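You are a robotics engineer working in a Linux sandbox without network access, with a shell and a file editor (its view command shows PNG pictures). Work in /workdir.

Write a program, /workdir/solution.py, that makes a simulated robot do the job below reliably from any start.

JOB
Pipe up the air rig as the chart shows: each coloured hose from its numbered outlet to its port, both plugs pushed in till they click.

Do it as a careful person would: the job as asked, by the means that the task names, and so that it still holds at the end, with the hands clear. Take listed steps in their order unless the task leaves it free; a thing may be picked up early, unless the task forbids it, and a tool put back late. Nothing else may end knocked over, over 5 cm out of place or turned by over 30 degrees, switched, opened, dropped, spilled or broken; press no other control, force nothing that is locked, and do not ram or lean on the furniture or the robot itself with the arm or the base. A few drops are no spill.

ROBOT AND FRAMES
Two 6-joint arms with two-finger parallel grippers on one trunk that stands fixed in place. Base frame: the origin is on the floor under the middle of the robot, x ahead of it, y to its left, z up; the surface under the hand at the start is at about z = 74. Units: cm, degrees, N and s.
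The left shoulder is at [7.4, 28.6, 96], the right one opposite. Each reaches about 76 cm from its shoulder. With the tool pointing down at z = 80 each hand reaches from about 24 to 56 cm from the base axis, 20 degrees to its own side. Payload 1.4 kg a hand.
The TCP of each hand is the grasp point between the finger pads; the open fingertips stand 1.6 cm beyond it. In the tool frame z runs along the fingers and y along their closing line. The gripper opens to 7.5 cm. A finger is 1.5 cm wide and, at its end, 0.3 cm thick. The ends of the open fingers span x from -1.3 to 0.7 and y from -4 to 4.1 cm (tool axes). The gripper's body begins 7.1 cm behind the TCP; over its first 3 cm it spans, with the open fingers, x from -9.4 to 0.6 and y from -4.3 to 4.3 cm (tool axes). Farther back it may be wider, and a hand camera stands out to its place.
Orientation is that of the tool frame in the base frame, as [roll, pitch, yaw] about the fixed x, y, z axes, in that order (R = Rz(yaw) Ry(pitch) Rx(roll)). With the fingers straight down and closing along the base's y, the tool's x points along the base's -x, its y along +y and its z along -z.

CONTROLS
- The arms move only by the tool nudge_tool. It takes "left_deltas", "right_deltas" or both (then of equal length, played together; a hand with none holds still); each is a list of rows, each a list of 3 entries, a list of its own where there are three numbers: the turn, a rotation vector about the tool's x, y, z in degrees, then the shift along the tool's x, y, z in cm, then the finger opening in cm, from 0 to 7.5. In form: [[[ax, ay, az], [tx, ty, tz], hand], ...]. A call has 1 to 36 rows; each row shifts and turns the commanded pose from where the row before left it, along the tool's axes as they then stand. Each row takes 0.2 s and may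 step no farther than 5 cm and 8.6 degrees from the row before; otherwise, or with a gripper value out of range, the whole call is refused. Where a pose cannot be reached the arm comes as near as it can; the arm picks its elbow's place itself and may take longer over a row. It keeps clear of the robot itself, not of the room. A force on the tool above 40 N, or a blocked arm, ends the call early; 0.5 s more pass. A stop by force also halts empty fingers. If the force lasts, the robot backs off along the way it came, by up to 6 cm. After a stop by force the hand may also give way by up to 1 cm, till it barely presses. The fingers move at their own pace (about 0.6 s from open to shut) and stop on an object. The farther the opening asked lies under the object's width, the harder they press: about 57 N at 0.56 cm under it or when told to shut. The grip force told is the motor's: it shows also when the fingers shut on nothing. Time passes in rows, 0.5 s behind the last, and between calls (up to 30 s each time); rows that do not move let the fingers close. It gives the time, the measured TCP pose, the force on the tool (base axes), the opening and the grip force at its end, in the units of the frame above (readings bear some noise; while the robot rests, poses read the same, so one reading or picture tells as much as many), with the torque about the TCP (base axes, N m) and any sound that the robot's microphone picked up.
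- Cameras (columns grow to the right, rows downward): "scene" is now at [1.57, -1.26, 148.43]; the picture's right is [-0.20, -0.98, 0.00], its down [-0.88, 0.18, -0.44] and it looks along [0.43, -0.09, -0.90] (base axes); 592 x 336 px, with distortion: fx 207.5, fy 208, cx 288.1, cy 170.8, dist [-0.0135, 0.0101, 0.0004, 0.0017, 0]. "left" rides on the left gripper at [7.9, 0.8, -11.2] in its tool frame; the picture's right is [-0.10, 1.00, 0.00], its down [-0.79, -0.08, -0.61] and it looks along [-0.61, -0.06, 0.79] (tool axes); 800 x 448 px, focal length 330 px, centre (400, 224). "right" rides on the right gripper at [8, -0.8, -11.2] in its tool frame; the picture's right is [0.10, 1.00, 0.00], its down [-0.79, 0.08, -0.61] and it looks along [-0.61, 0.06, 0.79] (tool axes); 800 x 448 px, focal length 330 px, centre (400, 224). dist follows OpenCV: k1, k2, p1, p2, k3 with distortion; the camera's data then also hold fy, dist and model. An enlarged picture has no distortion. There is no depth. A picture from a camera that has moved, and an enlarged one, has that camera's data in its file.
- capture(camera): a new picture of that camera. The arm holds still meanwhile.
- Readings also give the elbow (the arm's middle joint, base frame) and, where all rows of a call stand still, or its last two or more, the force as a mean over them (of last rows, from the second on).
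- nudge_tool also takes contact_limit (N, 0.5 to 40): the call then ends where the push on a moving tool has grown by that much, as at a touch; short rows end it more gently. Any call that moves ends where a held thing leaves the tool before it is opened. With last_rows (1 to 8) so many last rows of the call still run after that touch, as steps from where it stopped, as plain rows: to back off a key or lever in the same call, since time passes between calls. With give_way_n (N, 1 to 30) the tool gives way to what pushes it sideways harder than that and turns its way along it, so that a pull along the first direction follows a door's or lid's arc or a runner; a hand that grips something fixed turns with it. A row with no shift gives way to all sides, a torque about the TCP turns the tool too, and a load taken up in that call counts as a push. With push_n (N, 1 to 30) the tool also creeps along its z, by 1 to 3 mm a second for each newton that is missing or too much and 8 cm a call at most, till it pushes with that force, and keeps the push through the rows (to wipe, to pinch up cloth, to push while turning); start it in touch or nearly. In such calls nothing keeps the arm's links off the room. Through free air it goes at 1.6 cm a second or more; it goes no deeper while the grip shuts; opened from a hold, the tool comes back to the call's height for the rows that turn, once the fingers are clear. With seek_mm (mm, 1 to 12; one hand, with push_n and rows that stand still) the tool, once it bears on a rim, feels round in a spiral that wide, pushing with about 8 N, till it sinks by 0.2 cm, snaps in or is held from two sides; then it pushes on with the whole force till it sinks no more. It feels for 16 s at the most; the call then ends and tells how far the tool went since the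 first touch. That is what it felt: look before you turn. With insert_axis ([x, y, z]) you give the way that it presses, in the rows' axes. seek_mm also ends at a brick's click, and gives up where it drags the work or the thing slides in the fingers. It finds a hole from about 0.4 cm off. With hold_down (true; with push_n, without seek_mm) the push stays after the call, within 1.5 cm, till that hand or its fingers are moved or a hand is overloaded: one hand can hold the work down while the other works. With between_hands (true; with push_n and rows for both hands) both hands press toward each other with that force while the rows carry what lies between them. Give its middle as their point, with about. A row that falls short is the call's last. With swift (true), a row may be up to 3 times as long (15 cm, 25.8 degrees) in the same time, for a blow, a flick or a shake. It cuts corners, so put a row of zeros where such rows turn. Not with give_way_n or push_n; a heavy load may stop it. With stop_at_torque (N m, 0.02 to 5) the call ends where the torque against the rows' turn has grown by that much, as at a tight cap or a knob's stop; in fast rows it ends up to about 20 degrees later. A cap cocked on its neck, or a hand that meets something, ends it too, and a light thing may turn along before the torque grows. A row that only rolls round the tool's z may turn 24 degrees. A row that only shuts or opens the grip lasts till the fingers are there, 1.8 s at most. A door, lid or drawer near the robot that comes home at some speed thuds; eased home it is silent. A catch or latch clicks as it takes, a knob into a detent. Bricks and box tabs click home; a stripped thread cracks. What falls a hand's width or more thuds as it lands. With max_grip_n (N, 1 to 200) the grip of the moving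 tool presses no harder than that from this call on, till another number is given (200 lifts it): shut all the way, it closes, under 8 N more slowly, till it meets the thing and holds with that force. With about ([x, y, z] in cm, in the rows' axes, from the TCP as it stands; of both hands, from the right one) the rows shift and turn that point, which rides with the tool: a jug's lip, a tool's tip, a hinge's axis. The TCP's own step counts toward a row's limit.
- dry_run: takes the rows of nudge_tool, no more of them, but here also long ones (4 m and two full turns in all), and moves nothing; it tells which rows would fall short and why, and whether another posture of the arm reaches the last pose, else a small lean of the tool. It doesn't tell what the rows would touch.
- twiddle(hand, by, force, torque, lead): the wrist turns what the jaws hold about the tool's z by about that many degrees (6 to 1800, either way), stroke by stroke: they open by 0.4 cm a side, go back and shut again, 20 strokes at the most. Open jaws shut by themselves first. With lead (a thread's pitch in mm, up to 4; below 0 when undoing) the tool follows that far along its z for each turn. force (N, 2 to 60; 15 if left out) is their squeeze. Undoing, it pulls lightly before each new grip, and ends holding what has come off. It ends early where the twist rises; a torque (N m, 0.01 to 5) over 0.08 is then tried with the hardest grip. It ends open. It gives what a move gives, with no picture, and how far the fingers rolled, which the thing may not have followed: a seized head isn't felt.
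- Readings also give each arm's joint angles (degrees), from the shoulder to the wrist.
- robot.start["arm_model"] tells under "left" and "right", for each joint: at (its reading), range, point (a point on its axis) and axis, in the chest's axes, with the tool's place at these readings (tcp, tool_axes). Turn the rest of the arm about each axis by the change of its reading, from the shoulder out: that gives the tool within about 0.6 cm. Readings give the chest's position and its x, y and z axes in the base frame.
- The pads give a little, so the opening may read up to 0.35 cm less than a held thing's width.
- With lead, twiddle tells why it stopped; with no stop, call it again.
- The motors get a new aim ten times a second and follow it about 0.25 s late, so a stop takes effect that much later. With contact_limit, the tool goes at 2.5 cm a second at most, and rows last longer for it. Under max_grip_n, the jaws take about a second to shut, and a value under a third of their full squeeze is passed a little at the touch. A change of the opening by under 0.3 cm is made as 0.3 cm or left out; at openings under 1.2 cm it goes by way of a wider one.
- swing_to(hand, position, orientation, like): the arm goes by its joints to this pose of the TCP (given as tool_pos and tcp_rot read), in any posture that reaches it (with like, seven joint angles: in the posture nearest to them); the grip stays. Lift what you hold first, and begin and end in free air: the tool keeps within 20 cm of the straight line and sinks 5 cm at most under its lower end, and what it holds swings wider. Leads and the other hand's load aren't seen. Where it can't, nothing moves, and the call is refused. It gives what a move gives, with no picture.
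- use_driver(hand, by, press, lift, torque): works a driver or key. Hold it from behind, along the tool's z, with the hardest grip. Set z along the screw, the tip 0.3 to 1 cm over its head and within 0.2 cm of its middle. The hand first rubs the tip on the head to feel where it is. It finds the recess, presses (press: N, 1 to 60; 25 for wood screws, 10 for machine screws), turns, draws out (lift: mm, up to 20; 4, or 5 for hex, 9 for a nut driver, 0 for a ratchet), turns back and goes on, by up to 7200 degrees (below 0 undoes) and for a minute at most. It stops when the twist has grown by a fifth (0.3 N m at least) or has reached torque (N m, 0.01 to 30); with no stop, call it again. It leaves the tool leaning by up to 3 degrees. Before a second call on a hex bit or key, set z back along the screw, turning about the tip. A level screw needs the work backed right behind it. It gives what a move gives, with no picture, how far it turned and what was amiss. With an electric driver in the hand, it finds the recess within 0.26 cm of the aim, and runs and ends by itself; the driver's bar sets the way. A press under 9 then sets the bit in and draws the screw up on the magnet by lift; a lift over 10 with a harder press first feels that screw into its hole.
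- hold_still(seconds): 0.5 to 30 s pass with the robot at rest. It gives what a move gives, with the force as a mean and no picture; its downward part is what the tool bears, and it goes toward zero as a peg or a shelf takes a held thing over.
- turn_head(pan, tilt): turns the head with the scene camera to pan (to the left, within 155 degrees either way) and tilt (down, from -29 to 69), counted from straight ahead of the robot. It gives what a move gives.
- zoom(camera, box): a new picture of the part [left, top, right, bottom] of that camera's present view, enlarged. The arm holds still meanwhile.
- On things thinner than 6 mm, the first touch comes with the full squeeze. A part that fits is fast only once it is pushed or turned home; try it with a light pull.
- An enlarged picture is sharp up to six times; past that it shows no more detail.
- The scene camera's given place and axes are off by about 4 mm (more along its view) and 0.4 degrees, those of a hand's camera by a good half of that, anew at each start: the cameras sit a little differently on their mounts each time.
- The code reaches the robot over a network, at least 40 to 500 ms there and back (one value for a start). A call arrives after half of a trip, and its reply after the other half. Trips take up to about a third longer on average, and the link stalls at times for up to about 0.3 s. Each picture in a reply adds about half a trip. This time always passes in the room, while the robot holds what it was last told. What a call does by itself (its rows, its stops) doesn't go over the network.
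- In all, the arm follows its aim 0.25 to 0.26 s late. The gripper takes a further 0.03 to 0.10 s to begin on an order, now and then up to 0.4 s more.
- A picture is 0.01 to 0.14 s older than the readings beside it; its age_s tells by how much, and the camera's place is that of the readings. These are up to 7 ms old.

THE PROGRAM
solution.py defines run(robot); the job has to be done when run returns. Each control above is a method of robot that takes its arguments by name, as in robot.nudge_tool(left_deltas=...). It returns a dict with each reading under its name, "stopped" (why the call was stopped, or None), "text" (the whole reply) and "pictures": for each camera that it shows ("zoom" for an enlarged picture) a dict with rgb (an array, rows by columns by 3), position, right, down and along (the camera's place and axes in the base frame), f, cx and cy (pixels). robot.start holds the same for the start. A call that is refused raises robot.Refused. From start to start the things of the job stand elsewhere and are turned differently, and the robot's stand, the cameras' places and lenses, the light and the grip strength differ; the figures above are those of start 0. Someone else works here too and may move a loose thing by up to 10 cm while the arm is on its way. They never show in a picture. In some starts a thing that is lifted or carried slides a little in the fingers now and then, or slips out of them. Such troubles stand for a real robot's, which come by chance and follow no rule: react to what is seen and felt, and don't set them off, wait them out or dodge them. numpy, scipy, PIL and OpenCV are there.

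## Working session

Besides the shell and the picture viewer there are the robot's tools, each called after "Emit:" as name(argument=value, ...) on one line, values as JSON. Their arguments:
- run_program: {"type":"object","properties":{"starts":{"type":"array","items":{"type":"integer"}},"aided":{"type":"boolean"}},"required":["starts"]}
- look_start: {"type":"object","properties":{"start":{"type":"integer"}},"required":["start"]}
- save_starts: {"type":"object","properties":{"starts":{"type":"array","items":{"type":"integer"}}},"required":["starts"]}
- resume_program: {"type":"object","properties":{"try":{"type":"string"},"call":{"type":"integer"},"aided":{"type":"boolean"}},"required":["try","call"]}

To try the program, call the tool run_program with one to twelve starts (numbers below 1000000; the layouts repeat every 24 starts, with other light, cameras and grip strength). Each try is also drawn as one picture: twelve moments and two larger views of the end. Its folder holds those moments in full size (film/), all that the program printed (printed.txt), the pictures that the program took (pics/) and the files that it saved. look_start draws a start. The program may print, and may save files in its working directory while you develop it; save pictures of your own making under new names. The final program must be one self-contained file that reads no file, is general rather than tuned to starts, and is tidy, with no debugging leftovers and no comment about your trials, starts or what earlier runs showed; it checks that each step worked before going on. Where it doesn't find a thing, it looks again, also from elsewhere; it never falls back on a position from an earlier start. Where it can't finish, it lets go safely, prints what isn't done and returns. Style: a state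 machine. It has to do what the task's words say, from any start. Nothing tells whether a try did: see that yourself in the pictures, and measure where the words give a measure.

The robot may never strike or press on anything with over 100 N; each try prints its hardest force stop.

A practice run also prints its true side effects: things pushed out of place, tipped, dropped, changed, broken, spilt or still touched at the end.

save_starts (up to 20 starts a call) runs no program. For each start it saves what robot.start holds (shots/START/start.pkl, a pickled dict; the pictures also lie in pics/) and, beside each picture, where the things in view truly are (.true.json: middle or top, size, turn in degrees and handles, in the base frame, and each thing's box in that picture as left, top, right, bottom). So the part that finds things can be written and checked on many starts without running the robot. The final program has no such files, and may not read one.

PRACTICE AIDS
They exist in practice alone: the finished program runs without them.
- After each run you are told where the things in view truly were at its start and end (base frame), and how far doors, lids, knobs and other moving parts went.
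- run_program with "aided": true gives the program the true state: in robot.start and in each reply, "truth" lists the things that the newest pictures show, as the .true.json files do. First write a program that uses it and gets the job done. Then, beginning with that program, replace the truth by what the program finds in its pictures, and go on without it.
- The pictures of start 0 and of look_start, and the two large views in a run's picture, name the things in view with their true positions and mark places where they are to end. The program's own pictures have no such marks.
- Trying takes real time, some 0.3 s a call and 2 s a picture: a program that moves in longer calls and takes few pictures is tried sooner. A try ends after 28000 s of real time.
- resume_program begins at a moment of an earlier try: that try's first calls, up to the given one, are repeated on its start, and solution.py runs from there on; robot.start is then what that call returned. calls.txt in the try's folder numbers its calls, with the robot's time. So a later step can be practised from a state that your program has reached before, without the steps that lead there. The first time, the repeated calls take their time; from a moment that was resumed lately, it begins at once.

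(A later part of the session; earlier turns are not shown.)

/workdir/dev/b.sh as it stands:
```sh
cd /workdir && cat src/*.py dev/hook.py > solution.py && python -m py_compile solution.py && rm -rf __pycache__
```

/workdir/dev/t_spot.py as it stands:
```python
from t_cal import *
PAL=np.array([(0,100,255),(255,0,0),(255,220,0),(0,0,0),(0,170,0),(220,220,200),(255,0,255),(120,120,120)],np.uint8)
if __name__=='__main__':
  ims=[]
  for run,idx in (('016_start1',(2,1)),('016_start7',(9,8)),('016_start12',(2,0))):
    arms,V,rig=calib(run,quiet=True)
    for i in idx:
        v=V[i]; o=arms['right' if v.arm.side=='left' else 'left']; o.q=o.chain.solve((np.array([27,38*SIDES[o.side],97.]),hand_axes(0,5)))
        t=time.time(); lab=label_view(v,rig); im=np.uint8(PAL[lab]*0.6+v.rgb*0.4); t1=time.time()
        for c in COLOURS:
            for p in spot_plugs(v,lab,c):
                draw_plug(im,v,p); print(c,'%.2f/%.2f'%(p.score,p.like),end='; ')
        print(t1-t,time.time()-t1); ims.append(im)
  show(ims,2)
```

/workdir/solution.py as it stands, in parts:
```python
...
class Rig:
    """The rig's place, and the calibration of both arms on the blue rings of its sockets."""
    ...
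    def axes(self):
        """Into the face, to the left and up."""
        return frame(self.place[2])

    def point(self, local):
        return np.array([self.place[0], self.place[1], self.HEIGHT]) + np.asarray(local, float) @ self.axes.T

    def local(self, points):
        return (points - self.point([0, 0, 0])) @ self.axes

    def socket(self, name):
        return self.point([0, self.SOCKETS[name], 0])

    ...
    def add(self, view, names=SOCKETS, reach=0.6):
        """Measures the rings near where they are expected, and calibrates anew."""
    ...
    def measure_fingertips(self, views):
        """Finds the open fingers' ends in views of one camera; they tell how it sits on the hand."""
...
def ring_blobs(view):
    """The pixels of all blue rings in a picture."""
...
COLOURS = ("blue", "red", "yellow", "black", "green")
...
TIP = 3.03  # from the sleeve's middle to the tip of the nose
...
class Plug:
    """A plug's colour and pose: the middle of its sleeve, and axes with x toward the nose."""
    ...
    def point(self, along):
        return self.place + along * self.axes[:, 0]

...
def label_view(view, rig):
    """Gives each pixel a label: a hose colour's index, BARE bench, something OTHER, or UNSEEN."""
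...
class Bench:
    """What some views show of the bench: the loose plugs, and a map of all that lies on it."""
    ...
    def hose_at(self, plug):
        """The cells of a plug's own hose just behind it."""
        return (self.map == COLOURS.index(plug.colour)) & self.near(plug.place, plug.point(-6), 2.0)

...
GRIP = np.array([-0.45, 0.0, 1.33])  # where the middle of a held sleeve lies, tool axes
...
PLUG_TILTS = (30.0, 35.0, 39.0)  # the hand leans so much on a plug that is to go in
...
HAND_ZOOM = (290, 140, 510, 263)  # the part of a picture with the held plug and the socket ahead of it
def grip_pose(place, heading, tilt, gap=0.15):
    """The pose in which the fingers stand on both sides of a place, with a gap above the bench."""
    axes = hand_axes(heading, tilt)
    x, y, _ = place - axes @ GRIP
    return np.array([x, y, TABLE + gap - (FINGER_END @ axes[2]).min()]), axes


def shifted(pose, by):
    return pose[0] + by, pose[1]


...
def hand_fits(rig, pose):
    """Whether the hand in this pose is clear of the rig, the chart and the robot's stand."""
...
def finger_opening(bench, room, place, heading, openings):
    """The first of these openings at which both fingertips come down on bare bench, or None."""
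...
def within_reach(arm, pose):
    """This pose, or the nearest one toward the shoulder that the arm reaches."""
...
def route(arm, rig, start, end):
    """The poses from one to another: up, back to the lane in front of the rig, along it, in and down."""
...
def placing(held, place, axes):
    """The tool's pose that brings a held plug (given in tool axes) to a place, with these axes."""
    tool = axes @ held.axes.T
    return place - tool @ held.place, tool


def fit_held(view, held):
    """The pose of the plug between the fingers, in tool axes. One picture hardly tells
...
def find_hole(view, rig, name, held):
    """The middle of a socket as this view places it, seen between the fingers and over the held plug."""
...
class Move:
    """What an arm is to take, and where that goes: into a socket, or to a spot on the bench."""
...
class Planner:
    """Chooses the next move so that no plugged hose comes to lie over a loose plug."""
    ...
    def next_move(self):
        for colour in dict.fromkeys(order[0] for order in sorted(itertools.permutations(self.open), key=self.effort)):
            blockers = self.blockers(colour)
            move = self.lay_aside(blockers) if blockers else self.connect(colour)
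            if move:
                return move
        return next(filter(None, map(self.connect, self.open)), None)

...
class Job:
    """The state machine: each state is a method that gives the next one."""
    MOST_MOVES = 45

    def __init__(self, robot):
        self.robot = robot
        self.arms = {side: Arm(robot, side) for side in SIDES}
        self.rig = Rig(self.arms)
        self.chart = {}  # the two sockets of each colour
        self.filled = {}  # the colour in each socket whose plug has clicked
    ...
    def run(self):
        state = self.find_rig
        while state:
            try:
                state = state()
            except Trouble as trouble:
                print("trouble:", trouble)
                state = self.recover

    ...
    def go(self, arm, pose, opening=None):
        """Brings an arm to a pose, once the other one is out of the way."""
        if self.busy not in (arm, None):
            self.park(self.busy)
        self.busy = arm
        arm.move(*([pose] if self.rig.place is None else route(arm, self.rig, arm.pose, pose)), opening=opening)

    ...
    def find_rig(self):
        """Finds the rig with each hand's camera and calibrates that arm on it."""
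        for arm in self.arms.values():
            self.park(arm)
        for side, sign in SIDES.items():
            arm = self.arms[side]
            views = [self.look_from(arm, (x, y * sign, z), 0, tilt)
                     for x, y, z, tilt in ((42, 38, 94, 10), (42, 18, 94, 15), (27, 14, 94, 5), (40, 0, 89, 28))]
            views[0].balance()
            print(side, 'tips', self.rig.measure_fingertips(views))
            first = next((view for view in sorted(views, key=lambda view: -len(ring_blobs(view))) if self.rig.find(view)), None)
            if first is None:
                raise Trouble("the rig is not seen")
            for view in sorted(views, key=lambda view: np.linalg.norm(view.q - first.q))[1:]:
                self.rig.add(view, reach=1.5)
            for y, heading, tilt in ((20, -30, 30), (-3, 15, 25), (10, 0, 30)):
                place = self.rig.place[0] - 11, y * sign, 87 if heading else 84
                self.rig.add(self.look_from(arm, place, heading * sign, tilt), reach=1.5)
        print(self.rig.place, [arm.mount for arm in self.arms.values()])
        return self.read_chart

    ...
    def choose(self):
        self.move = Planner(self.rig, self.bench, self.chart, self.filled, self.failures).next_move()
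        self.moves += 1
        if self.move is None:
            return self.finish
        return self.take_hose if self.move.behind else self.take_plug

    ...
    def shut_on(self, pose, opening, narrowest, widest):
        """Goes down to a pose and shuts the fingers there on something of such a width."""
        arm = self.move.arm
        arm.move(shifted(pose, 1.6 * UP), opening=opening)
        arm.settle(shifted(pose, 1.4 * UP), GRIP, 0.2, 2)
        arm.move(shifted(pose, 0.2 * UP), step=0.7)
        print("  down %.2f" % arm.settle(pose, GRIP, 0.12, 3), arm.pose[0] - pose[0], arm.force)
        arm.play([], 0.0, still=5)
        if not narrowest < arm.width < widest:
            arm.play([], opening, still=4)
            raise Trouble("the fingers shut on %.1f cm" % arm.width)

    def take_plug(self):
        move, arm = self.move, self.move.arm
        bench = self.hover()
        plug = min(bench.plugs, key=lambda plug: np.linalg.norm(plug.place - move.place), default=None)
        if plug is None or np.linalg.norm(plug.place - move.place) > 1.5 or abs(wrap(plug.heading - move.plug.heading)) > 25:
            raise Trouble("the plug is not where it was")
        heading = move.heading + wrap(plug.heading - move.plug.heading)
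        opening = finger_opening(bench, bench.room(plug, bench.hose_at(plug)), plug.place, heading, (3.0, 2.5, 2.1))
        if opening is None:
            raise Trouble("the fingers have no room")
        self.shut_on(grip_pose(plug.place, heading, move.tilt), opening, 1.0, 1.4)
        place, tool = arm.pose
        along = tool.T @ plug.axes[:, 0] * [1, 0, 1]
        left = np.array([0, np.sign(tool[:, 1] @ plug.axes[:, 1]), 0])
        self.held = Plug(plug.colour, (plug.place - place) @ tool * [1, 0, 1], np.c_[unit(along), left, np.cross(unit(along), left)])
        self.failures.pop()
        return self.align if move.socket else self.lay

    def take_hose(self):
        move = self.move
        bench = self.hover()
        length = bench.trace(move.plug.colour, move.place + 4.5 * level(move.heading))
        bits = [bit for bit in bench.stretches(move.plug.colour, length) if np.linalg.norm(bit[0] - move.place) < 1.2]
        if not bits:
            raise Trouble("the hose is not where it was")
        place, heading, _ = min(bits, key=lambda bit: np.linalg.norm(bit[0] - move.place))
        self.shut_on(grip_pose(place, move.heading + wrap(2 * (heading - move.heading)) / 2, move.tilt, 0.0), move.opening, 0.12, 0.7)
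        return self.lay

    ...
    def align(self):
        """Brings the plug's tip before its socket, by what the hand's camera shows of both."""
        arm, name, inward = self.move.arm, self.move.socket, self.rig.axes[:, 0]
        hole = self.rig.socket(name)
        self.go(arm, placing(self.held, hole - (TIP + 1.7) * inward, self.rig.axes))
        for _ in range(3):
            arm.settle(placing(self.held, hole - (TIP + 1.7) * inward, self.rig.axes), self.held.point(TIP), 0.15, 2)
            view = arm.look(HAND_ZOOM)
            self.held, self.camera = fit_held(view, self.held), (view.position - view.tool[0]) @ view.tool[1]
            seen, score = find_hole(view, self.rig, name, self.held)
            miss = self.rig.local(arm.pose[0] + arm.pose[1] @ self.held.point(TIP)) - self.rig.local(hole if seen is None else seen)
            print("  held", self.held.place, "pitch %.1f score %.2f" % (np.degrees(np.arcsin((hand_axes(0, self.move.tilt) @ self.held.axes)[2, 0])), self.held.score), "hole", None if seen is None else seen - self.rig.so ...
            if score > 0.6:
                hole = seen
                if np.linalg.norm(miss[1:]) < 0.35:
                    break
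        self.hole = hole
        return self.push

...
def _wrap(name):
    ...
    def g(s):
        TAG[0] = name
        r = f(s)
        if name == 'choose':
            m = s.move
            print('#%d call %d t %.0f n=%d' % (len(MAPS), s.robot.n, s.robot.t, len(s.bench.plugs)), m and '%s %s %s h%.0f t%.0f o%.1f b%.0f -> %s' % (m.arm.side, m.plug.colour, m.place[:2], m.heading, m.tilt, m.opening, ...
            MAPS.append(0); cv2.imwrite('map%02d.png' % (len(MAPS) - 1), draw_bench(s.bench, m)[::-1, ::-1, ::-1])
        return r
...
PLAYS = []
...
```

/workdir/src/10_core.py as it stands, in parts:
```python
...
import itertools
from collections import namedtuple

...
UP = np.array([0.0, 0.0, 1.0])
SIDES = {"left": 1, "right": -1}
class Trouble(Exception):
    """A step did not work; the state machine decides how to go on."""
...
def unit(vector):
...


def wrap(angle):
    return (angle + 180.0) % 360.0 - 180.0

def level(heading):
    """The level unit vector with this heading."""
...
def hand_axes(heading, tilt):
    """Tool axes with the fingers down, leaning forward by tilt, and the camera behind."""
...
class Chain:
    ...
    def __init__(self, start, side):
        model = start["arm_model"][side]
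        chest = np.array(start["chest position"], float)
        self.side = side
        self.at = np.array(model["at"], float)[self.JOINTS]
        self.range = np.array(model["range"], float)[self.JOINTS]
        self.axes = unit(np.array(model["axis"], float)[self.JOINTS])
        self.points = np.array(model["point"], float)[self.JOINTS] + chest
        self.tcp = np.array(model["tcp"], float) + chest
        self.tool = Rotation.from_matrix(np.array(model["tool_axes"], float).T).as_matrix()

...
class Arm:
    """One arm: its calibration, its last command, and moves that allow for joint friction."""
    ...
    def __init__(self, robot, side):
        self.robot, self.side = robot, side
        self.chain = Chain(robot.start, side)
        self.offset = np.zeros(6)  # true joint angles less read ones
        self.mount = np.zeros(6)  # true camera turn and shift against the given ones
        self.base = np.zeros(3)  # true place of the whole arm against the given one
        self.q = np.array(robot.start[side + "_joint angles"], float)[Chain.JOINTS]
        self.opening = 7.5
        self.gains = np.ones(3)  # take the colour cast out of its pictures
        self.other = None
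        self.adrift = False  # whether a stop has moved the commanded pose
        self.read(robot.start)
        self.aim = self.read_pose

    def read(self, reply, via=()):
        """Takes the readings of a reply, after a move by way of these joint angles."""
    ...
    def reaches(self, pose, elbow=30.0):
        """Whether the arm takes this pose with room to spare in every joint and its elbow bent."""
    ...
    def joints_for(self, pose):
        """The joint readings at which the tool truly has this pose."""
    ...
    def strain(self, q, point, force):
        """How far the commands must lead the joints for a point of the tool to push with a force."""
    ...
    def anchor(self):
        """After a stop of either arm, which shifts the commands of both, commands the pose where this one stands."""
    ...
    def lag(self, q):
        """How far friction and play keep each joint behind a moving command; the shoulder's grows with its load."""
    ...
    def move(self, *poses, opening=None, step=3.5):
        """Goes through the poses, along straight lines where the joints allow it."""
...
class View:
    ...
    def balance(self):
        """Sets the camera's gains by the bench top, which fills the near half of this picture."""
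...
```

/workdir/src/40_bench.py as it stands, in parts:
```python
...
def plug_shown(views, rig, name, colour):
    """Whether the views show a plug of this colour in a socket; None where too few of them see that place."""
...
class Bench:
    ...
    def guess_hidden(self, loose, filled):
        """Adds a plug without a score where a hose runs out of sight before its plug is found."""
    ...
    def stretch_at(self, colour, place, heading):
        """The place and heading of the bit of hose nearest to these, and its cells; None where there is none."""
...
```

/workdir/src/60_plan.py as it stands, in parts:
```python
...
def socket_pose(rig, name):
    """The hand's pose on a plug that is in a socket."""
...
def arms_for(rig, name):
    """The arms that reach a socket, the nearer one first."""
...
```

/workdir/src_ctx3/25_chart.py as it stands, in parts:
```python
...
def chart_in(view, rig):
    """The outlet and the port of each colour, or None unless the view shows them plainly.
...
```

```bash
cd /workdir && cat > src/70_job.py <<'E'


# ---------------------------------------------------------------- the job

class Job:
    """The state machine: each state is a method that gives the next one."""
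    MOST_ROUNDS = 70  # moves and recoveries in all
    MOST_TRIES = 5  # at a socket with one grasp
    # y (to the arm's own side), x, z and tilt of the hand's looks for the rig, and of those in reserve
    SEARCH = ((38, 42, 94, 10), (18, 42, 94, 15), (14, 27, 94, 5), (0, 40, 89, 28))
    WIDER_SEARCH = ((25, 30, 98, 25), (5, 30, 98, 25), (-5, 28, 92, 20), (12, 36, 90, 35))
    STATIONS = ((-2, 38), (-12, 22), (-26, 24), (-26, -2), (-12, 2), (-12, -18), (-26, -26), (-2, -38))  # rig axes

    def __init__(self, robot):
        self.robot = robot
        left, right = Arm(robot, "left"), Arm(robot, "right")
        left.other, right.other = right, left
        self.arms = {"left": left, "right": right}
        self.rig = Rig(self.arms)
        self.calibrated = set()
        self.chart = {}  # the two sockets of each colour
        self.filled = {}  # the colour in each socket that has its plug
        self.clicked = set()
        self.left_in = Counter()  # how often a plug was let go in a socket without a click
        self.failures = []  # places where a grasp did not work
        self.rounds = self.tries = 0
        self.busy = None  # the arm that is over the bench
        self.bench = self.move = self.held = self.hole = None

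    def run(self):
        state = self.find_rig
        while state:
            try:
                state = state()
            except (Trouble, self.robot.Refused) as trouble:
                print("Trouble:", trouble)
                state = self.recover

    # ---- getting about

    def travel(self, arm, pose, opening=None, height=None):
        arm.move(*([pose] if self.rig.place is None else route(arm, self.rig, arm.pose, pose, height)), opening=opening)

    def park(self, arm):
        self.travel(arm, (np.array([24.0, 44.0 * SIDES[arm.side], 95.0]), hand_axes(0, 5)), 7.5)

    def go(self, arm, pose, opening=None):
        """Brings an arm to a pose, once the other one is out of the way."""
        if self.busy is arm.other:
            self.park(arm.other)
        self.busy = arm
        self.travel(arm, pose, opening)

    def look_from(self, arm, place, heading, tilt):
        self.go(arm, within_reach(arm, (np.array(place, float), hand_axes(heading, tilt))), 7.5)
        return arm.look()

    # ---- finding things

    def find_rig(self):
        """Finds the rig with each hand's camera and calibrates that arm on it."""
        for arm in self.arms.values():
            self.park(arm)
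        for side in sorted(set(SIDES) - self.calibrated):
            arm, sign, views, first = self.arms[side], SIDES[side], [], None
            for search in (self.SEARCH, self.WIDER_SEARCH):
                if first is None:
                    views += [self.look_from(arm, (x, y * sign, z), 0, tilt) for y, x, z, tilt in search]
                    views[0].balance()
                    first = next(filter(self.rig.find, sorted(views, key=lambda view: -len(ring_blobs(view)))), None)
            if first is None:
                print("The", side, "hand's camera does not find the rig.")
                return self.finish
            self.rig.measure_fingertips(views)
            for view in sorted(views, key=lambda view: np.linalg.norm(view.q - first.q))[1:]:
                self.rig.add(view, reach=1.5)
            for y, heading, tilt in ((20, -30, 30), (-3, 15, 25), (10, 0, 30)):
                place = self.rig.place[0] - 11, y * sign, 87 if heading else 84
                self.rig.add(self.look_from(arm, place, heading * sign, tilt), reach=1.5)
            self.calibrated.add(side)
        return self.read_chart

    def read_chart(self):
        """Looks at the chart until two views read the same."""
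        readings = []
        for back, height, tilt in ((-7, 104, 46), (-12, 107, 42), (-4, 102, 50)):
            for side, across, heading in (("right", -2, 8), ("left", 9, -8), ("left", 15, -15), ("right", -8, 12)):
                x, y, _ = self.rig.point([back, across, 0])
                chart = chart_in(self.look_from(self.arms[side], (x, y, height), heading, tilt), self.rig)
                if chart in readings:
                    self.chart = chart
                    return self.survey
                readings += [chart] if chart else []
        print("The chart cannot be read.")
        return self.finish

    def survey(self):
        """Looks over the bench and the sockets."""
        if self.rounds >= self.MOST_ROUNDS:
            return self.finish
        stations, views = [self.rig.point([u, v, 0]) for u, v in self.STATIONS], []
        for arm in sorted(self.arms.values(), key=lambda arm: arm is not self.busy):
            own = [place for place in stations if (place[1] > 0) == (arm.side == "left")]
            for x, y, _ in sorted(own, key=lambda place: abs(place[1]), reverse=arm is not self.busy):
                place = np.array([max(x, 25), y, 94])
                tilt = next((tilt for tilt in (0, 5, 10) if arm.reaches((place, hand_axes(0, tilt)))), 15)
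                views.append(self.look_from(arm, place, 0, tilt))
                label_view(views[-1], self.rig)
        self.views = views
        for colour, names in self.chart.items():
            for name in names:
                if self.left_in[name] and name not in self.filled and plug_shown(views, self.rig, name, colour):
                    if self.left_in[name] <= 2:
                        return self.plan_retake(name, colour)
                    self.filled[name] = colour
        loose = Counter(colour for colour, names in self.chart.items() for name in names if name not in self.filled)
        if not loose:
            return self.finish
        self.bench = Bench(self.rig, views, loose, self.filled)
        self.bench.guess_hidden(loose, self.filled)
        return self.choose

    def choose(self):
        self.rounds += 1
        self.move = Planner(self.rig, self.bench, self.chart, self.filled, self.failures).next_move()
        if self.move:
            return self.take_hose if self.move.grasp.by_hose else self.take_plug
        if not self.failures:
            return self.finish
        self.failures.clear()
        return self.survey

    # ---- taking and laying down

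    def hover(self, place, heading):
        """Looks from just above a grasp; gives what that view shows of the bench."""
        arm, plug, grasp = self.move[:3]
        self.go(arm, shifted(grip_pose(place, heading, grasp.tilt), 3.5 * UP), grasp.opening)
        view = arm.look()
        label_view(view, self.rig)
        return Bench(self.rig, [view], {plug.colour: 2}, self.filled)

    def shut_on(self, pose, opening, narrowest, widest):
        """Goes down to a pose and shuts the fingers there on something of such a width."""
        arm = self.move.arm
        if not hand_fits(self.rig, pose):
            raise Trouble("the hand has no room")
        arm.move(shifted(pose, 1.6 * UP), opening=opening)
        arm.settle(shifted(pose, 1.4 * UP), GRIP, 0.2, 2)
        arm.move(shifted(pose, 0.2 * UP), step=0.7)
        arm.settle(pose, GRIP, 0.12, 3)
        arm.play([], 0.0, still=5)
        if not narrowest < arm.width < widest:
            raise Trouble("the fingers shut on %.1f cm" % arm.width)
        self.tries = 0

    def grip_plug(self, plug, pose, opening):
        """Takes a plug by its sleeve, and notes how it sits in the fingers."""
        self.shut_on(pose, opening, 1.0, 1.4)
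        place, tool = self.move.arm.pose
        along = unit(tool.T @ plug.axes[:, 0] * [1, 0, 1])
        left = np.array([0, np.sign(tool[:, 1] @ plug.axes[:, 1]), 0])
        self.held = Plug(plug.colour, (plug.place - place) @ tool * [1, 0, 1], np.c_[along, left, np.cross(along, left)])

    def take_plug(self):
        plug, grasp = self.move[1:3]
        swing = grasp.heading - plug.heading
        self.failures.append(grasp.place)
        for _ in range(2):
            expected, bench = plug, self.hover(plug.place, plug.heading + swing)
            plug = min(bench.plugs, key=lambda plug: np.linalg.norm(plug.place - expected.place), default=None)
            if plug is None or np.linalg.norm(plug.place - expected.place) > 2.5 or abs(wrap(plug.heading - expected.heading)) > 35:
                raise Trouble("the plug is not where it was")
            if np.linalg.norm(plug.place - expected.place) < 1.2:
                break
        room = bench.room(plug, bench.hose_at(plug))
        opening = finger_opening(bench, room, plug.place, plug.heading + swing, PLUG_OPENINGS)
        if opening is None:
            raise Trouble("the fingers have no room")
        self.grip_plug(plug, grip_pose(plug.place, plug.heading + swing, grasp.tilt), opening)
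        self.failures.pop()
        return self.carry if self.move.socket else self.lay

    def take_hose(self):
        plug, grasp = self.move[1:3]
        self.failures.append(grasp.place)
        bench = self.hover(grasp.place, grasp.heading)
        stretch = bench.stretch_at(plug.colour, grasp.place, grasp.heading)
        if stretch is None or abs(wrap(stretch[1] - grasp.heading)) > 35:
            raise Trouble("the hose is not where it was")
        place, heading, cells = stretch
        opening = finger_opening(bench, bench.room(passed=cells), place, heading, HOSE_OPENINGS)
        if opening is None:
            raise Trouble("the fingers have no room")
        self.shut_on(grip_pose(place, heading, grasp.tilt, 0.0), opening, 0.12, 0.7)
        self.held = plug
        return self.draw_clear

    def draw_clear(self):
        """Draws a hose that lies beside the rig outward, so that its plugs do not catch on the rig's corner."""
        arm = self.move.arm
        depth, across, _ = self.rig.local(arm.pose[0])
        if depth > -4:
            outward = np.sign(across) * 8 * self.rig.axes[:, 1] - 2 * self.rig.axes[:, 0]
            arm.move(shifted(arm.pose, 2 * UP), within_reach(arm, shifted(arm.pose, 2 * UP + outward)), step=1.5)
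        return self.lay

    def lay(self):
        """Lays what is held on its spot."""
        arm, _, grasp, _, spot = self.move
        pose = grip_pose(*spot, grasp.tilt, 0.25)
        self.travel(arm, shifted(pose, 2.5 * UP), height=DRAG if grasp.by_hose else None)
        arm.move(shifted(pose, 0.5 * UP), step=0.7)
        arm.settle(pose, GRIP, 0.25, 2)
        return self.let_go

    def put_back(self):
        """Gives up a plug for now: it goes back to where it lay."""
        self.hole = None
        self.move = self.move._replace(socket=None, spot=self.move.grasp[:2])
        return self.lay

    def let_go(self):
        arm = self.busy
        if self.hole is not None and self.move.socket not in self.filled:
            self.left_in[self.move.socket] += 1
        self.held = self.hole = None
        arm.play([], max(2.6, arm.opening), still=4)
        arm.move(within_reach(arm, shifted(arm.pose, 5 * UP)), step=1.5)
        return self.survey if self.chart else self.find_rig

    # ---- plugging in

    def entry(self, depth):
        """The hand's pose with the held plug's tip so deep in the socket."""
        return placing(self.held, self.hole + (depth - TIP) * self.rig.axes[:, 0], self.rig.axes)

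    def tip(self):
        """Where the held plug's tip is from the socket's mouth: inward, to the left and up."""
        place, tool = self.move.arm.pose
        return (place + tool @ self.held.point(TIP) - self.hole) @ self.rig.axes

    def press(self, force, rows, still=3):
        """Pushes the held plug along the socket's axis, building the force up over some rows; says if it clicked."""
        arm = self.move.arm
        arm.anchor()
        before = arm.command
        target = arm.joints_for(self.entry(max(self.tip()[0], 0) + 0.15 * np.sign(force)))
        command = target + np.clip((target - arm.q) / 0.3, -1, 1) * arm.lag(target)
        command += arm.strain(target, self.held.place, force * self.rig.axes[:, 0])
        arm.play([before + (command - before) * (k + 1) / rows for k in range(rows)], still=still)
        if arm.width < 0.8:
            raise Trouble("the plug has left the fingers")
        return "snap" in arm.reply["text"]

    def shove(self, force, rows):
        """Presses and slackens again; says if the plug clicked."""
        arm = self.move.arm
        clicked = self.press(force, rows)
        arm.play([arm.q])
        return clicked or "snap" in arm.reply["text"]

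    def carry(self):
        hole = self.rig.socket(self.move.socket)
        self.travel(self.move.arm, placing(self.held, hole - (TIP + 2.2) * self.rig.axes[:, 0], self.rig.axes))
        self.hole = hole
        return self.align

    def align(self):
        """Brings the plug's tip before its socket, by what the hand's camera shows of both."""
        arm = self.move.arm
        for _ in range(3):
            arm.settle(self.entry(-1.7), self.held.point(TIP), 0.15, 3)
            view = arm.look(HAND_ZOOM)
            self.held = fit_held(view, self.held)
            if self.held.score < 0.2 or not hand_fits(self.rig, self.entry(1.4)):
                return self.put_back
            seen, score = find_hole(view, self.rig, self.move.socket, self.held)
            if score > 0.6:
                self.hole = seen
                if np.linalg.norm(self.tip()[1:]) < 0.35:
                    break
        self.sight = unit(self.held.point(TIP) - (view.position - view.tool[0]) @ view.tool[1])
        return self.push

    def push(self):
        """Feels the tip into the socket. Where it meets the rim instead, that tells how far from the camera it is."""
        arm = self.move.arm
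        arm.move(self.entry(-0.7), step=0.6)
        arm.settle(self.entry(-0.45), self.held.point(TIP), 0.06, 6)
        for force in (1, 3):
            self.press(force, 1, 2)
        touch = self.tip()[0]
        if self.shove(12, 4):
            return self.check
        depth = self.tip()[0]
        if depth > min(touch + 0.3, 0.8):
            return self.seat
        self.held.place = self.held.place - self.sight * np.clip(depth - 0.15, -0.6, 0.6) / (self.sight @ self.held.axes[:, 0])
        return self.withdraw

    def seat(self):
        """Pushes a plug that has found its socket home."""
        for force in (21, 23, 25):
            if self.shove(force, 8):
                return self.check
        return self.withdraw

    def check(self):
        """Tries the plug that has clicked with a light pull."""
        depth = self.tip()[0]
        self.shove(-4, 3)
        if self.tip()[0] < depth - 0.7:
            return self.withdraw
        self.filled[self.move.socket] = self.held.colour
        self.clicked.add(self.move.socket)
        print("The", self.held.colour, "plug has clicked into", self.move.socket)
        return self.let_go

    def withdraw(self):
        """Draws the plug back from its socket for another try; one that sticks stays there for now."""
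        self.tries += 1
        if self.tip()[0] > 0.7:
            self.shove(-9, 6)
            if self.tip()[0] > 0.5:
                return self.let_go
        self.move.arm.move(self.entry(-1.7), step=0.8)
        return self.align if self.tries < self.MOST_TRIES else self.put_back

    def plan_retake(self, name, colour):
        self.rounds += 1
        self.left_in[name] += 1
        inward = self.rig.axes[:, 0]
        plug = Plug(colour, self.rig.socket(name) - 1.8 * inward, self.rig.axes)
        grasp = Grasp(plug.place - 12 * inward, plug.heading, PLUG_TILTS[0], 2.6, False)
        self.move = Move(arms_for(self.rig, name)[0], plug, grasp, name, None)
        return self.retake

    def retake(self):
        """Takes hold again of a plug that sits in its socket without having clicked."""
        arm, plug, grasp, name, _ = self.move
        pose = socket_pose(self.rig, name)
        self.go(arm, shifted(pose, 3.5 * UP), grasp.opening)
        self.grip_plug(plug, pose, grasp.opening)
        self.hole = arm.pose[0] + arm.pose[1] @ self.held.point(1.8)
        return self.seat

    # ---- ending

    def recover(self):
        """After trouble: puts a held plug back where it lay, or lets go, and then looks again."""
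        self.rounds += 1
        if self.rounds > self.MOST_ROUNDS + 6:
            return self.report
        for arm in self.arms.values():
            arm.adrift = True
        if self.busy is None:
            return self.find_rig
        if self.held and self.move.socket and self.busy.width > 0.8 and (self.hole is None or self.tip()[0] < -0.5):
            return self.put_back
        return self.let_go

    def finish(self):
        self.rounds = max(self.rounds, self.MOST_ROUNDS)
        for arm in self.arms.values():
            self.park(arm)
        return self.report

    def report(self):
        missing = [name for name in Rig.SOCKETS if name not in self.clicked]
        print("Not done: no plug has clicked into " + ", ".join(missing) if missing else "All hoses are plugged in.")


def run(robot):
    Job(robot).run()
E
sed -i 's/from collections import namedtuple/from collections import Counter, namedtuple/' src/10_core.py
cat > dev/hook.py <<'E'

# ---- dev hook
import pickle, time as _time, builtins as _b, traceback as _tb
np.set_printoptions(precision=2, suppress=True, linewidth=200)
LOG = []; DBG = open('dbg.txt', 'w'); BRIEF = []
def print(*a): _b.print(*a, file=DBG, flush=True)
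class _Robot:
    def __init__(s, robot):
        s._r = robot; s.start = robot.start; s.Refused = robot.Refused; s.n = 0; s.truth = {}; s.t = 0
    def __getattr__(s, name):
        f = getattr(s._r, name)
        def g(**k):
            try: r = f(**k)
            except s.Refused as e: print('  REFUSED', name, str(e)[:200]); raise
            s.n += 1; s.t = r.get('t', s.t)
            if r.get('truth') is not None: s.truth = r['truth']
            odd = [l for l in r['text'].split('\n') if ('heard' in l and 'snap' not in l) or 'short' in l]
            if odd or (r.get('stopped') and 'blocked' not in r['stopped']): print('  TEXT', s.n, TAG[0], name, str(odd)[:200], (r.get('stopped') or '')[:110])
            return r
        return g
_look = Arm.look
def look(s, box=None):
    v = _look(s, box); j = JOB[0]
    LOG.append(dict(n=s.robot.n, side=s.side, box=box, reply={k: x for k, x in s.reply.items() if k not in ('pictures', 'truth', 'text', 'arm_model')},
                    truth=s.robot.truth, offset=s.offset.copy(), mount=s.mount.copy(), base=s.base.copy(), gains=s.gains.copy(), q=s.q.copy(), tag=TAG[0], rig=j.rig.place, held=j.held and (j.held.colour, j.held.place, j.held.axes), socket=j.move and j.move.socket, filled=dict(j.filled), qs={k: a.q.copy() for k, a in j.arms.items()}, k=len(MAPS), failures=list(j.failures)))
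    return v
Arm.look = look
TAG = ['']
PAL=np.array([(0,100,255),(255,0,0),(255,220,0),(0,0,0),(0,170,0),(220,220,200),(255,0,255),(120,120,120)],np.uint8)
def draw_bench(b,move=None,k=2):
    im=cv2.resize(PAL[b.map],None,fx=k,fy=k,interpolation=cv2.INTER_NEAREST)
    P=lambda p:tuple(int((i+.5)*k) for i in b.cells(p)[::-1])
    m=cv2.resize(np.uint8(b.fixed),None,fx=k,fy=k,interpolation=cv2.INTER_NEAREST)>0; im[m]=im[m]*0.8
    for p in b.plugs: cv2.arrowedLine(im,P(p.point(-2)),P(p.point(3)),[int(c) for c in PAL[COLOURS.index(p.colour)]] if p.score else (255,128,0),6,tipLength=.3)
    for n in Rig.SOCKETS: cv2.circle(im,P(b.rig.socket(n)),3,(0,255,255),-1)
    if move:
        cv2.circle(im,P(move.grasp.place),10,(200,0,200),2)
        cv2.line(im,P(move.grasp.place),P(b.rig.socket(move.socket) if move.socket else move.spot[0]),(200,0,200),1)
        if move.spot: cv2.arrowedLine(im,P(move.spot[0]),P(move.spot[0]+3*level(move.spot[1])),(200,0,200),3)
    return im
MAPS = []
def _wrap(name):
    f = getattr(Job, name)
    def g(s):
        TAG[0] = name; t0 = _time.process_time()
        if name in ('put_back', 'withdraw', 'retake', 'recover'): print('  >', name, s.robot.n); BRIEF.append(name[0].upper())
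        r = f(s)
        if name == 'find_rig': print('rig', s.rig.place, len(s.rig.fingertips), [a.mount for a in s.arms.values()])
        if name == 'read_chart': print('chart', s.robot.n, s.chart)
        if name == 'survey' and hasattr(s, 'views'):
            odd = [(n, plug_shown(s.views, s.rig, n, c)) for c, ns in s.chart.items() for n in ns]
            odd = [o for o in odd if o[1] != (o[0] in s.filled)]
            if odd: print('  SHOWN', odd)
        if name == 'check': BRIEF.append('+' if s.move.socket in s.filled else '?')
        if name == 'lay': BRIEF.append('h' if s.move.grasp.by_hose else 'l')
        if name == 'choose':
            m = s.move; G = m and m.grasp
            print('#%d call %d t %.0f n=%d cpu %.1f' % (len(MAPS), s.robot.n, s.robot.t, sum(p.score > 0 for p in s.bench.plugs), _time.process_time() - t0), m and '%s %s %s h%.0f t%.0f o%.1f %s -> %s' % (m.arm.side, m.plug.colour, G.place[:2], G.heading, G.tilt, G.opening, 'HOSE' * G.by_hose, m.socket or (m.spot[0][:2], round(m.spot[1]))))
            MAPS.append(0); cv2.imwrite('map%02d.png' % (len(MAPS) - 1), draw_bench(s.bench, m)[::-1, ::-1, ::-1])
        if name == 'align' and s.hole is not None:
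            print('  held', s.held.place, 'pitch %.1f score %.2f' % (np.degrees(np.arcsin((hand_axes(0, s.move.grasp.tilt) @ s.held.axes)[2, 0])), s.held.score), 'hole', (s.hole - s.rig.socket(s.move.socket))[1:], 'tip', s.tip())
        return r
    setattr(Job, name, g)
for _n in ('find_rig', 'read_chart', 'survey', 'choose', 'take_plug', 'take_hose', 'draw_clear', 'lay', 'put_back', 'let_go', 'carry', 'align', 'push', 'seat', 'check', 'withdraw', 'retake', 'recover', 'finish'): _wrap(_n)
JOB = []; PLAYS = []
_play = Arm.play
def play(s, commands, opening=None, still=2, via=()):
    q0 = s.q.copy(); r = _play(s, commands, opening, still, via); j = JOB[0]
    PLAYS.append(dict(n=s.robot.n, side=s.side, tag=TAG[0], k=len(MAPS), q0=q0, cmd=commands[-1] if len(commands) else None, q=s.q.copy(), stop=r, offset=s.offset, base=s.base, mount=s.mount,
        reply={k: x for k, x in s.reply.items() if k.startswith(s.side)}, snap='snap' in s.reply['text'], held=j.held and (j.held.place, j.held.axes), hole=j.hole))
    return r
Arm.play = play
_settle = Arm.settle
def settle(s, pose, point=np.zeros(3), within=0.08, tries=5):
    e = _settle(s, pose, point, within, tries)
    if tries > 2 and TAG[0] != 'align': print('  settled %.2f' % e, s.pose[0] + s.pose[1] @ point - pose[0] - pose[1] @ point)
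    return e
Arm.settle = settle
_press, _shove = Job.press, Job.shove
def press(s, force, rows, still=3):
    r = _press(s, force, rows, still); a = s.move.arm; PLAYS[-1]['force'] = force
    if force > 2: _b.print('    F', force, s.tip(), a.force, 'STOP' * bool(a.reply['stopped']), 'SNAP' * r, file=DBG, end='' if force > 5 else '\n')
    return r
def shove(s, force, rows):
    r = _shove(s, force, rows); print('    ->', s.tip()); return r
Job.press, Job.shove = press, shove
_init = Job.__init__
def _i(s, r): _init(s, r); JOB.append(s)
Job.__init__ = _i
_run = run
def run(robot):
    r = _Robot(robot)
    try: _run(r)
    except Exception: print(_tb.format_exc()); _b.print('CRASH', _tb.format_exc()[-300:])
    finally:
        pickle.dump(dict(start={k: x for k, x in robot.start.items() if k != 'pictures'}, log=LOG, plays=PLAYS), open('log.pkl', 'wb'))
        _b.print('calls', r.n, 't', r.t, 'cpu', round(_time.process_time(), 1), ''.join(BRIEF), len(JOB[0].clicked)); DBG.close()
E
sh dev/b.sh && python -m pyflakes solution.py 2>/dev/null | head; cat dev/t_plan.py
```

```text
from t_cal import *
from t_spot import PAL
CH={"blue": ("1", "LID DOWN"), "red": ("2", "LID UP"), "yellow": ("3", "SWING OVER"), "black": ("4", "CLAMP SHUT"), "green": ("5", "SWING HOME")}
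def draw_bench(b,move=None,k=2):
    im=cv2.resize(PAL[b.map],None,fx=k,fy=k,interpolation=cv2.INTER_NEAREST)
    P=lambda p:tuple(int((i+.5)*k) for i in b.cells(p)[::-1])
    im[cv2.resize(np.uint8(b.fixed),None,fx=k,fy=k,interpolation=cv2.INTER_NEAREST)>0]//=2
    for p in b.plugs: cv2.arrowedLine(im,P(p.point(-2)),P(p.point(3)),[int(c) for c in PAL[COLOURS.index(p.colour)]],3,tipLength=.3)
    for n in Rig.SOCKETS: cv2.circle(im,P(b.rig.socket(n)),3,(0,255,255),-1)
    if move:
        cv2.circle(im,P(move.place),8,(0,255,255),2)
        cv2.line(im,P(move.place),P(b.rig.socket(move.socket) if move.socket else move.spot[0]),(0,255,255),1)
        if move.spot: cv2.arrowedLine(im,P(move.spot[0]),P(move.spot[0]+3*level(move.spot[1])),(0,200,200),2)
    return im
if __name__=='__main__':
  ims=[]
  for n in (1,4,6,8,9,12):
    arms,V,rig=calib(f'016_start{n}',quiet=True)
    W=[V[i] for i in (0,1,2,7,8,9)]
    for v in W:
        o=arms['right' if v.arm.side=='left' else 'left']; o.q=o.chain.solve((np.array([27,38*SIDES[o.side],97.]),hand_axes(0,5))); v.labels=label_view(v,rig)
    t=time.time(); b=Bench(rig,W,{c:2 for c in COLOURS},{}); t1=time.time()
    m=Planner(rig,b,CH,{},[]).next_move()
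    print(n,len(b.plugs),'%.1f %.1f'%(t1-t,time.time()-t1),m and (m.arm.side,m.plug.colour,m.place,round(m.heading),m.tilt,m.opening,m.behind,m.socket,m.spot))
    ims.append(draw_bench(b,m))
  show(ims,2)
```

Emit:
run_program(starts=[0,2,5,8,13,15], aided=true)

```text
start 0: the program ran to its end; ended at 4065 s after 2446 calls; force stops 0; side effects: none; picture: runs/023_start0/film.png
truly, at the start (base frame, cm): blue air hose middle [27.2, -10.3, 74.3]; blue hose plug middle [37.5, -4.2, 74.6], turned -77.0 degrees; blue hose plug middle [39.2, -11.2, 74.6], turned -77.0 degrees; red air hose middle [30.0, -24.5, 74.3]; red hose plug middle [41.3, -20.8, 74.6], turned -90.0 degrees; red hose plug middle [41.4, -28.0, 74.6], turned -90.0 degrees; yellow air hose middle [29.3, 15.0, 74.3]; yellow hose plug middle [42.3, 19.2, 74.6], turned -87.0 degrees; yellow hose plug middle [42.6, 12.0, 74.6], turned -87.0 degrees; black air hose middle [33.9, 1.0, 74.3]; black hose plug middle [44.9, 2.7, 74.6], turned -89.0 degrees; black hose plug middle [45.0, -4.5, 74.6], turned -89.0 degrees; green air hose middle [42.5, -37.7, 74.3]; green hose plug middle [56.1, -39.2, 74.6], turned -112.0 degrees; green hose plug middle [53.5, -45.9, 74.6], turned -112.0 degrees
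truly, at the end (base frame, cm): blue air hose middle [33.2, 2.8, 75.2]; blue hose plug middle [47.4, 3.2, 77.6], turned -90.0 degrees; blue hose plug middle [36.5, -9.3, 74.6], turned -140.0 degrees; red air hose middle [30.0, -24.5, 74.3]; red hose plug middle [41.3, -20.8, 74.6], turned -90.0 degrees; red hose plug middle [41.4, -28.0, 74.6], turned -90.0 degrees; yellow air hose middle [29.3, 15.0, 74.3]; yellow hose plug middle [42.3, 19.2, 74.6], turned -87.0 degrees; yellow hose plug middle [42.6, 12.0, 74.6], turned -87.0 degrees; black air hose middle [27.8, 32.9, 74.3]; black hose plug middle [36.2, 27.6, 74.6], turned -130.0 degrees; black hose plug middle [37.3, 25.0, 74.6], turned -107.0 degrees; green air hose middle [42.5, -37.7, 74.3]; green hose plug middle [56.1, -39.2, 74.6], turned -112.0 degrees; green hose plug middle [53.5, -45.9, 74.6], turned -112.0 degrees
calls 2446 t 4064.5 cpu 178.9 RllPlPlPlPlPlPlPlPlPlPlPlPlPlPlPlPlPlPlPlPlPlPlPlPlRPlRllWPlPlPlPlPlPlPlPlPlPlPlPlllllllllPlPlPlPlPlPlPlPlPlWPlPlPl+WPlPl 1

start 2: the program ran to its end; ended at 7183 s after 3460 calls; force stops 0; side effects: none; picture: runs/023_start2/film.png
truly, at the start (base frame, cm): blue air hose middle [32.2, 3.4, 74.3]; blue hose plug middle [44.0, 4.8, 74.6], turned -100.0 degrees; blue hose plug middle [42.7, -2.2, 74.6], turned -100.0 degrees; red air hose middle [31.3, -8.4, 74.3]; red hose plug middle [43.2, -7.9, 74.6], turned -106.0 degrees; red hose plug middle [41.3, -14.9, 74.6], turned -106.0 degrees; yellow air hose middle [52.7, 40.7, 74.3]; yellow hose plug middle [66.3, 39.5, 74.6], turned -110.0 degrees; yellow hose plug middle [63.8, 32.8, 74.6], turned -110.0 degrees; black air hose middle [33.4, 21.1, 74.3]; black hose plug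 middle [45.0, 24.2, 74.6], turned -92.0 degrees; black hose plug middle [44.7, 17.0, 74.6], turned -92.0 degrees; green air hose middle [31.3, -30.9, 74.3]; green hose plug middle [44.2, -26.5, 74.6], turned -86.0 degrees; green hose plug middle [44.7, -33.7, 74.6], turned -86.0 degrees
truly, at the end (base frame, cm): blue air hose middle [23.5, 9.2, 74.3]; blue hose plug middle [35.5, 9.0, 74.6], turned -109.0 degrees; blue hose plug middle [32.2, 0.4, 74.6], turned -121.0 degrees; red air hose middle [31.3, -8.4, 74.3]; red hose plug middle [43.2, -7.9, 74.6], turned -106.0 degrees; red hose plug middle [41.3, -14.9, 74.6], turned -106.0 degrees; yellow air hose middle [52.7, 40.7, 74.3]; yellow hose plug middle [66.3, 39.5, 74.6], turned -110.0 degrees; yellow hose plug middle [63.8, 32.8, 74.6], turned -110.0 degrees; black air hose middle [29.9, 32.1, 74.3]; black hose plug middle [41.2, 32.6, 74.6], turned -104.0 degrees; black hose plug middle [41.0, 27.1, 74.6], turned -102.0 degrees; green air hose middle [31.3, -30.9, 74.3]; green hose plug middle [44.2, -26.5, 74.6], turned -86.0 degrees; green hose plug middle [44.7, -33.7, 74.6], turned -86.0 degrees
calls 3460 t 7183.2 cpu 197.9 llPlPlPlPlPlPlPlPlPlPlPlPlPlPlPlPlPlPlPlPlPlPlPlPlPlWWWWWPlWWWWWPlWWWWWPlPlPlWWWWWPlPlWWWWWPlPlWWWWWPlPlWPlWWWWWPlWWWWWPlWWWWWPlPlPlPlPlPlPlPlPlPllPlPlPlPlWPlPllPlPlPllPlPlWWPlWPllWWWWWPlPl 0

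start 5: the program ran to its end; ended at 4319 s after 2150 calls; force stops 0; side effects: none; picture: runs/023_start5/film.png
truly, at the start (base frame, cm): blue air hose middle [26.1, -0.4, 74.3]; blue hose plug middle [35.4, 6.9, 74.6], turned -70.0 degrees; blue hose plug middle [38.0, 0.4, 74.6], turned -68.0 degrees; red air hose middle [31.5, -24.1, 74.3]; red hose plug middle [39.9, -15.6, 74.6], turned -62.0 degrees; red hose plug middle [43.3, -22.0, 74.6], turned -62.0 degrees; yellow air hose middle [35.4, 32.3, 74.3]; yellow hose plug middle [49.0, 32.0, 74.6], turned -106.0 degrees; yellow hose plug middle [47.0, 25.1, 74.6], turned -106.0 degrees; black air hose middle [33.6, 14.1, 74.3]; black hose plug middle [45.5, 12.7, 74.6], turned -114.0 degrees; black hose plug middle [42.6, 6.2, 74.6], turned -115.0 degrees; green air hose middle [55.7, -28.0, 74.3]; green hose plug middle [68.6, -22.6, 74.6], turned -118.0 degrees; green hose plug middle [65.2, -29.0, 74.6], turned -118.0 degrees
truly, at the end (base frame, cm): blue air hose middle [36.8, 11.3, 76.0]; blue hose plug middle [47.4, 8.2, 77.6], turned -90.0 degrees; blue hose plug middle [47.4, 13.8, 77.6], turned -89.0 degrees; red air hose middle [33.1, 1.6, 75.5]; red hose plug middle [47.4, 4.4, 77.6], turned -91.0 degrees; red hose plug middle [35.4, -12.2, 74.9], turned -166.0 degrees; yellow air hose middle [35.4, 32.3, 74.3]; yellow hose plug middle [47.0, 25.1, 74.6], turned -106.0 degrees; black air hose middle [37.3, -8.1, 75.9]; black hose plug middle [47.4, -13.2, 77.6], turned -91.0 degrees; black hose plug middle [47.4, -3.2, 77.6], turned -89.0 degrees; green air hose middle [55.7, -28.0, 74.3]; green hose plug middle [68.6, -22.6, 74.6], turned -118.0 degrees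; green hose plug middle [65.2, -29.0, 74.6], turned -118.0 degrees
calls 2150 t 4318.4 cpu 121.0 PlPlPlPlPlhPlPllPlPlPlPlPl+PlWW+PlPlPlPlRPlPlPlRPl+PlPlPlRRRhh+PlhW+PlRRRRRhRRhhhWPlWPlWWWWWPlRR 5

start 8: the program ran to its end; ended at 4367 s after 2622 calls; force stops 1, the hardest at 40 N; side effects: none; picture: runs/023_start8/film.png
truly, at the start (base frame, cm): blue air hose middle [38.9, 3.7, 74.3]; blue hose plug middle [50.6, 6.4, 74.6], turned -94.0 degrees; blue hose plug middle [50.0, -0.8, 74.6], turned -94.0 degrees; red air hose middle [25.9, -4.3, 74.3]; red hose plug middle [35.9, 3.3, 74.7], turned -67.0 degrees; red hose plug middle [37.6, -5.2, 74.6], turned -75.0 degrees; yellow air hose middle [54.4, 32.3, 74.3]; yellow hose plug middle [64.5, 41.4, 74.6], turned -64.0 degrees; yellow hose plug middle [67.7, 34.9, 74.6], turned -64.0 degrees; black air hose middle [39.7, 13.8, 74.3]; black hose plug middle [47.1, 23.1, 74.6], turned -56.0 degrees; black hose plug middle [51.2, 17.2, 74.6], turned -56.0 degrees; green air hose middle [33.4, -27.8, 74.3]; green hose plug middle [47.0, -26.6, 74.6], turned -100.0 degrees; green hose plug middle [45.8, -33.7, 74.6], turned -100.0 degrees
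truly, at the end (base frame, cm): blue air hose middle [41.9, 17.1, 76.1]; blue hose plug middle [52.4, 13.2, 77.6], turned -91.0 degrees; blue hose plug middle [52.4, 18.8, 77.6], turned -90.0 degrees; red air hose middle [41.4, 16.4, 76.0]; red hose plug middle [52.4, 23.8, 77.6], turned -89.0 degrees; red hose plug middle [52.4, 9.4, 77.6], turned -90.0 degrees; yellow air hose middle [54.4, 32.3, 74.3]; yellow hose plug middle [64.5, 41.4, 74.6], turned -64.0 degrees; black air hose middle [36.4, 1.2, 75.1]; black hose plug middle [30.4, 15.0, 74.6], turned 10.0 degrees; black hose plug middle [52.4, 1.8, 77.6], turned -89.0 degrees; green air hose middle [33.4, -27.8, 74.3]; green hose plug middle [47.0, -26.6, 74.6], turned -100.0 degrees; green hose plug middle [45.8, -33.7, 74.6], turned -100.0 degrees
calls 2622 t 4367.3 cpu 136.9 ll+WWWWWPl+PlPlPlPlPlPlPlPlWW+hhPlPl+PlPlhPlRRhWPlPlhPlPlPlPlPlPlPlPlPlPlPlPlPlPlPlPlWWWPlPlPlPlPlPlPlPlRRlWWW+hPlPlPlPlPlPlPlPl 5

start 13: the program ran to its end; ended at 4033 s after 2402 calls; force stops 3, the hardest at 40 N; side effects: none; picture: runs/023_start13/film.png
truly, at the start (base frame, cm): blue air hose middle [37.0, 13.6, 74.3]; blue hose plug middle [48.5, 16.9, 74.6], turned -91.0 degrees; blue hose plug middle [48.3, 9.7, 74.6], turned -91.0 degrees; red air hose middle [31.9, -6.0, 74.3]; red hose plug middle [41.1, 1.7, 74.6], turned -67.0 degrees; red hose plug middle [43.8, -4.9, 74.6], turned -67.0 degrees; yellow air hose middle [60.1, 41.4, 74.3]; yellow hose plug middle [72.6, 46.8, 74.6], turned -82.0 degrees; yellow hose plug middle [73.6, 39.7, 74.6], turned -82.0 degrees; black air hose middle [34.1, 29.1, 74.3]; black hose plug middle [46.0, 29.5, 74.6], turned -105.0 degrees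; black hose plug middle [44.1, 22.6, 74.6], turned -105.0 degrees; green air hose middle [42.3, -29.3, 74.3]; green hose plug middle [53.7, -21.8, 74.6], turned -72.0 degrees; green hose plug middle [56.0, -28.6, 74.6], turned -72.0 degrees
truly, at the end (base frame, cm): blue air hose middle [41.8, 26.9, 75.9]; blue hose plug middle [52.4, 23.2, 77.6], turned -91.0 degrees; blue hose plug middle [52.4, 28.8, 77.6], turned -89.0 degrees; red air hose middle [43.0, 26.6, 76.3]; red hose plug middle [52.4, 19.4, 77.6], turned -91.0 degrees; red hose plug middle [52.4, 33.8, 77.6], turned -89.0 degrees; yellow air hose middle [60.1, 41.4, 74.3]; yellow hose plug middle [72.6, 46.8, 74.6], turned -82.0 degrees; yellow hose plug middle [73.6, 39.7, 74.6], turned -82.0 degrees; black air hose middle [25.8, 36.4, 74.3]; black hose plug middle [35.9, 40.3, 74.6], turned 115.0 degrees; black hose plug middle [36.6, 32.9, 74.8], turned 67.0 degrees; green air hose middle [42.3, -29.3, 74.3]; green hose plug middle [53.7, -21.8, 74.6], turned -72.0 degrees; green hose plug middle [56.0, -28.6, 74.6], turned -72.0 degrees
calls 2402 t 4032.8 cpu 128.6 llPl++PlhPlRRhPlPl+Pl+PlRRPlPlPlPlPlhPlPlhWWWWWPlWWWWWPlhRhhWPlRhPlRPlhWWPlPlhhPlhhPlPlPlPlPlPlPlPlPlPlPlPlPlPlPl 4

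start 15: the program ran to its end; ended at 4811 s after 2466 calls; force stops 0; side effects: none; picture: runs/023_start15/film.png
truly, at the start (base frame, cm): blue air hose middle [34.6, 12.1, 74.3]; blue hose plug middle [45.8, 16.1, 74.6], turned -88.0 degrees; blue hose plug middle [46.1, 8.9, 74.6], turned -88.0 degrees; red air hose middle [36.9, 1.1, 74.3]; red hose plug middle [48.0, 5.5, 74.6], turned -86.0 degrees; red hose plug middle [48.5, -1.7, 74.6], turned -86.0 degrees; yellow air hose middle [58.6, 43.7, 74.3]; yellow hose plug middle [72.2, 42.1, 74.6], turned -112.0 degrees; yellow hose plug middle [69.5, 35.4, 74.6], turned -112.0 degrees; black air hose middle [35.2, 26.8, 74.3]; black hose plug middle [46.3, 31.3, 74.6], turned -85.0 degrees; black hose plug middle [46.9, 24.1, 74.6], turned -85.0 degrees; green air hose middle [34.7, -16.2, 74.3]; green hose plug middle [46.2, -8.9, 74.6], turned -73.0 degrees; green hose plug middle [48.4, -15.7, 74.6], turned -73.0 degrees
truly, at the end (base frame, cm): blue air hose middle [41.7, 26.1, 76.0]; blue hose plug middle [52.4, 23.2, 77.6], turned -91.0 degrees; blue hose plug middle [52.4, 28.8, 77.6], turned -89.0 degrees; red air hose middle [38.5, 23.5, 75.2]; red hose plug middle [52.4, 19.4, 77.6], turned -91.0 degrees; red hose plug middle [33.2, 12.0, 74.7], turned 161.0 degrees; yellow air hose middle [58.6, 43.7, 74.3]; yellow hose plug middle [72.2, 42.1, 74.6], turned -112.0 degrees; yellow hose plug middle [69.5, 35.4, 74.6], turned -112.0 degrees; black air hose middle [34.9, 41.5, 74.3]; black hose plug middle [46.1, 42.0, 74.6], turned -104.0 degrees; black hose plug middle [46.2, 37.2, 74.6], turned -99.0 degrees; green air hose middle [34.7, -16.2, 74.3]; green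 hose plug middle [46.2, -8.9, 74.6], turned -73.0 degrees; green hose plug middle [48.4, -15.7, 74.6], turned -73.0 degrees
calls 2466 t 4811.3 cpu 151.0 llPlPl+PlPlPlPlPlPlPlPlPlPl+PlPlPlRPlPlPlPlPlPlPlPlPlPlPlWWPlPlRPlPlPlPlPlWWPlPlPlPlWWPlPlW+PlPlPlPlPlPlPlPlPlPlPlPlPlPlRPlRRh 3
```

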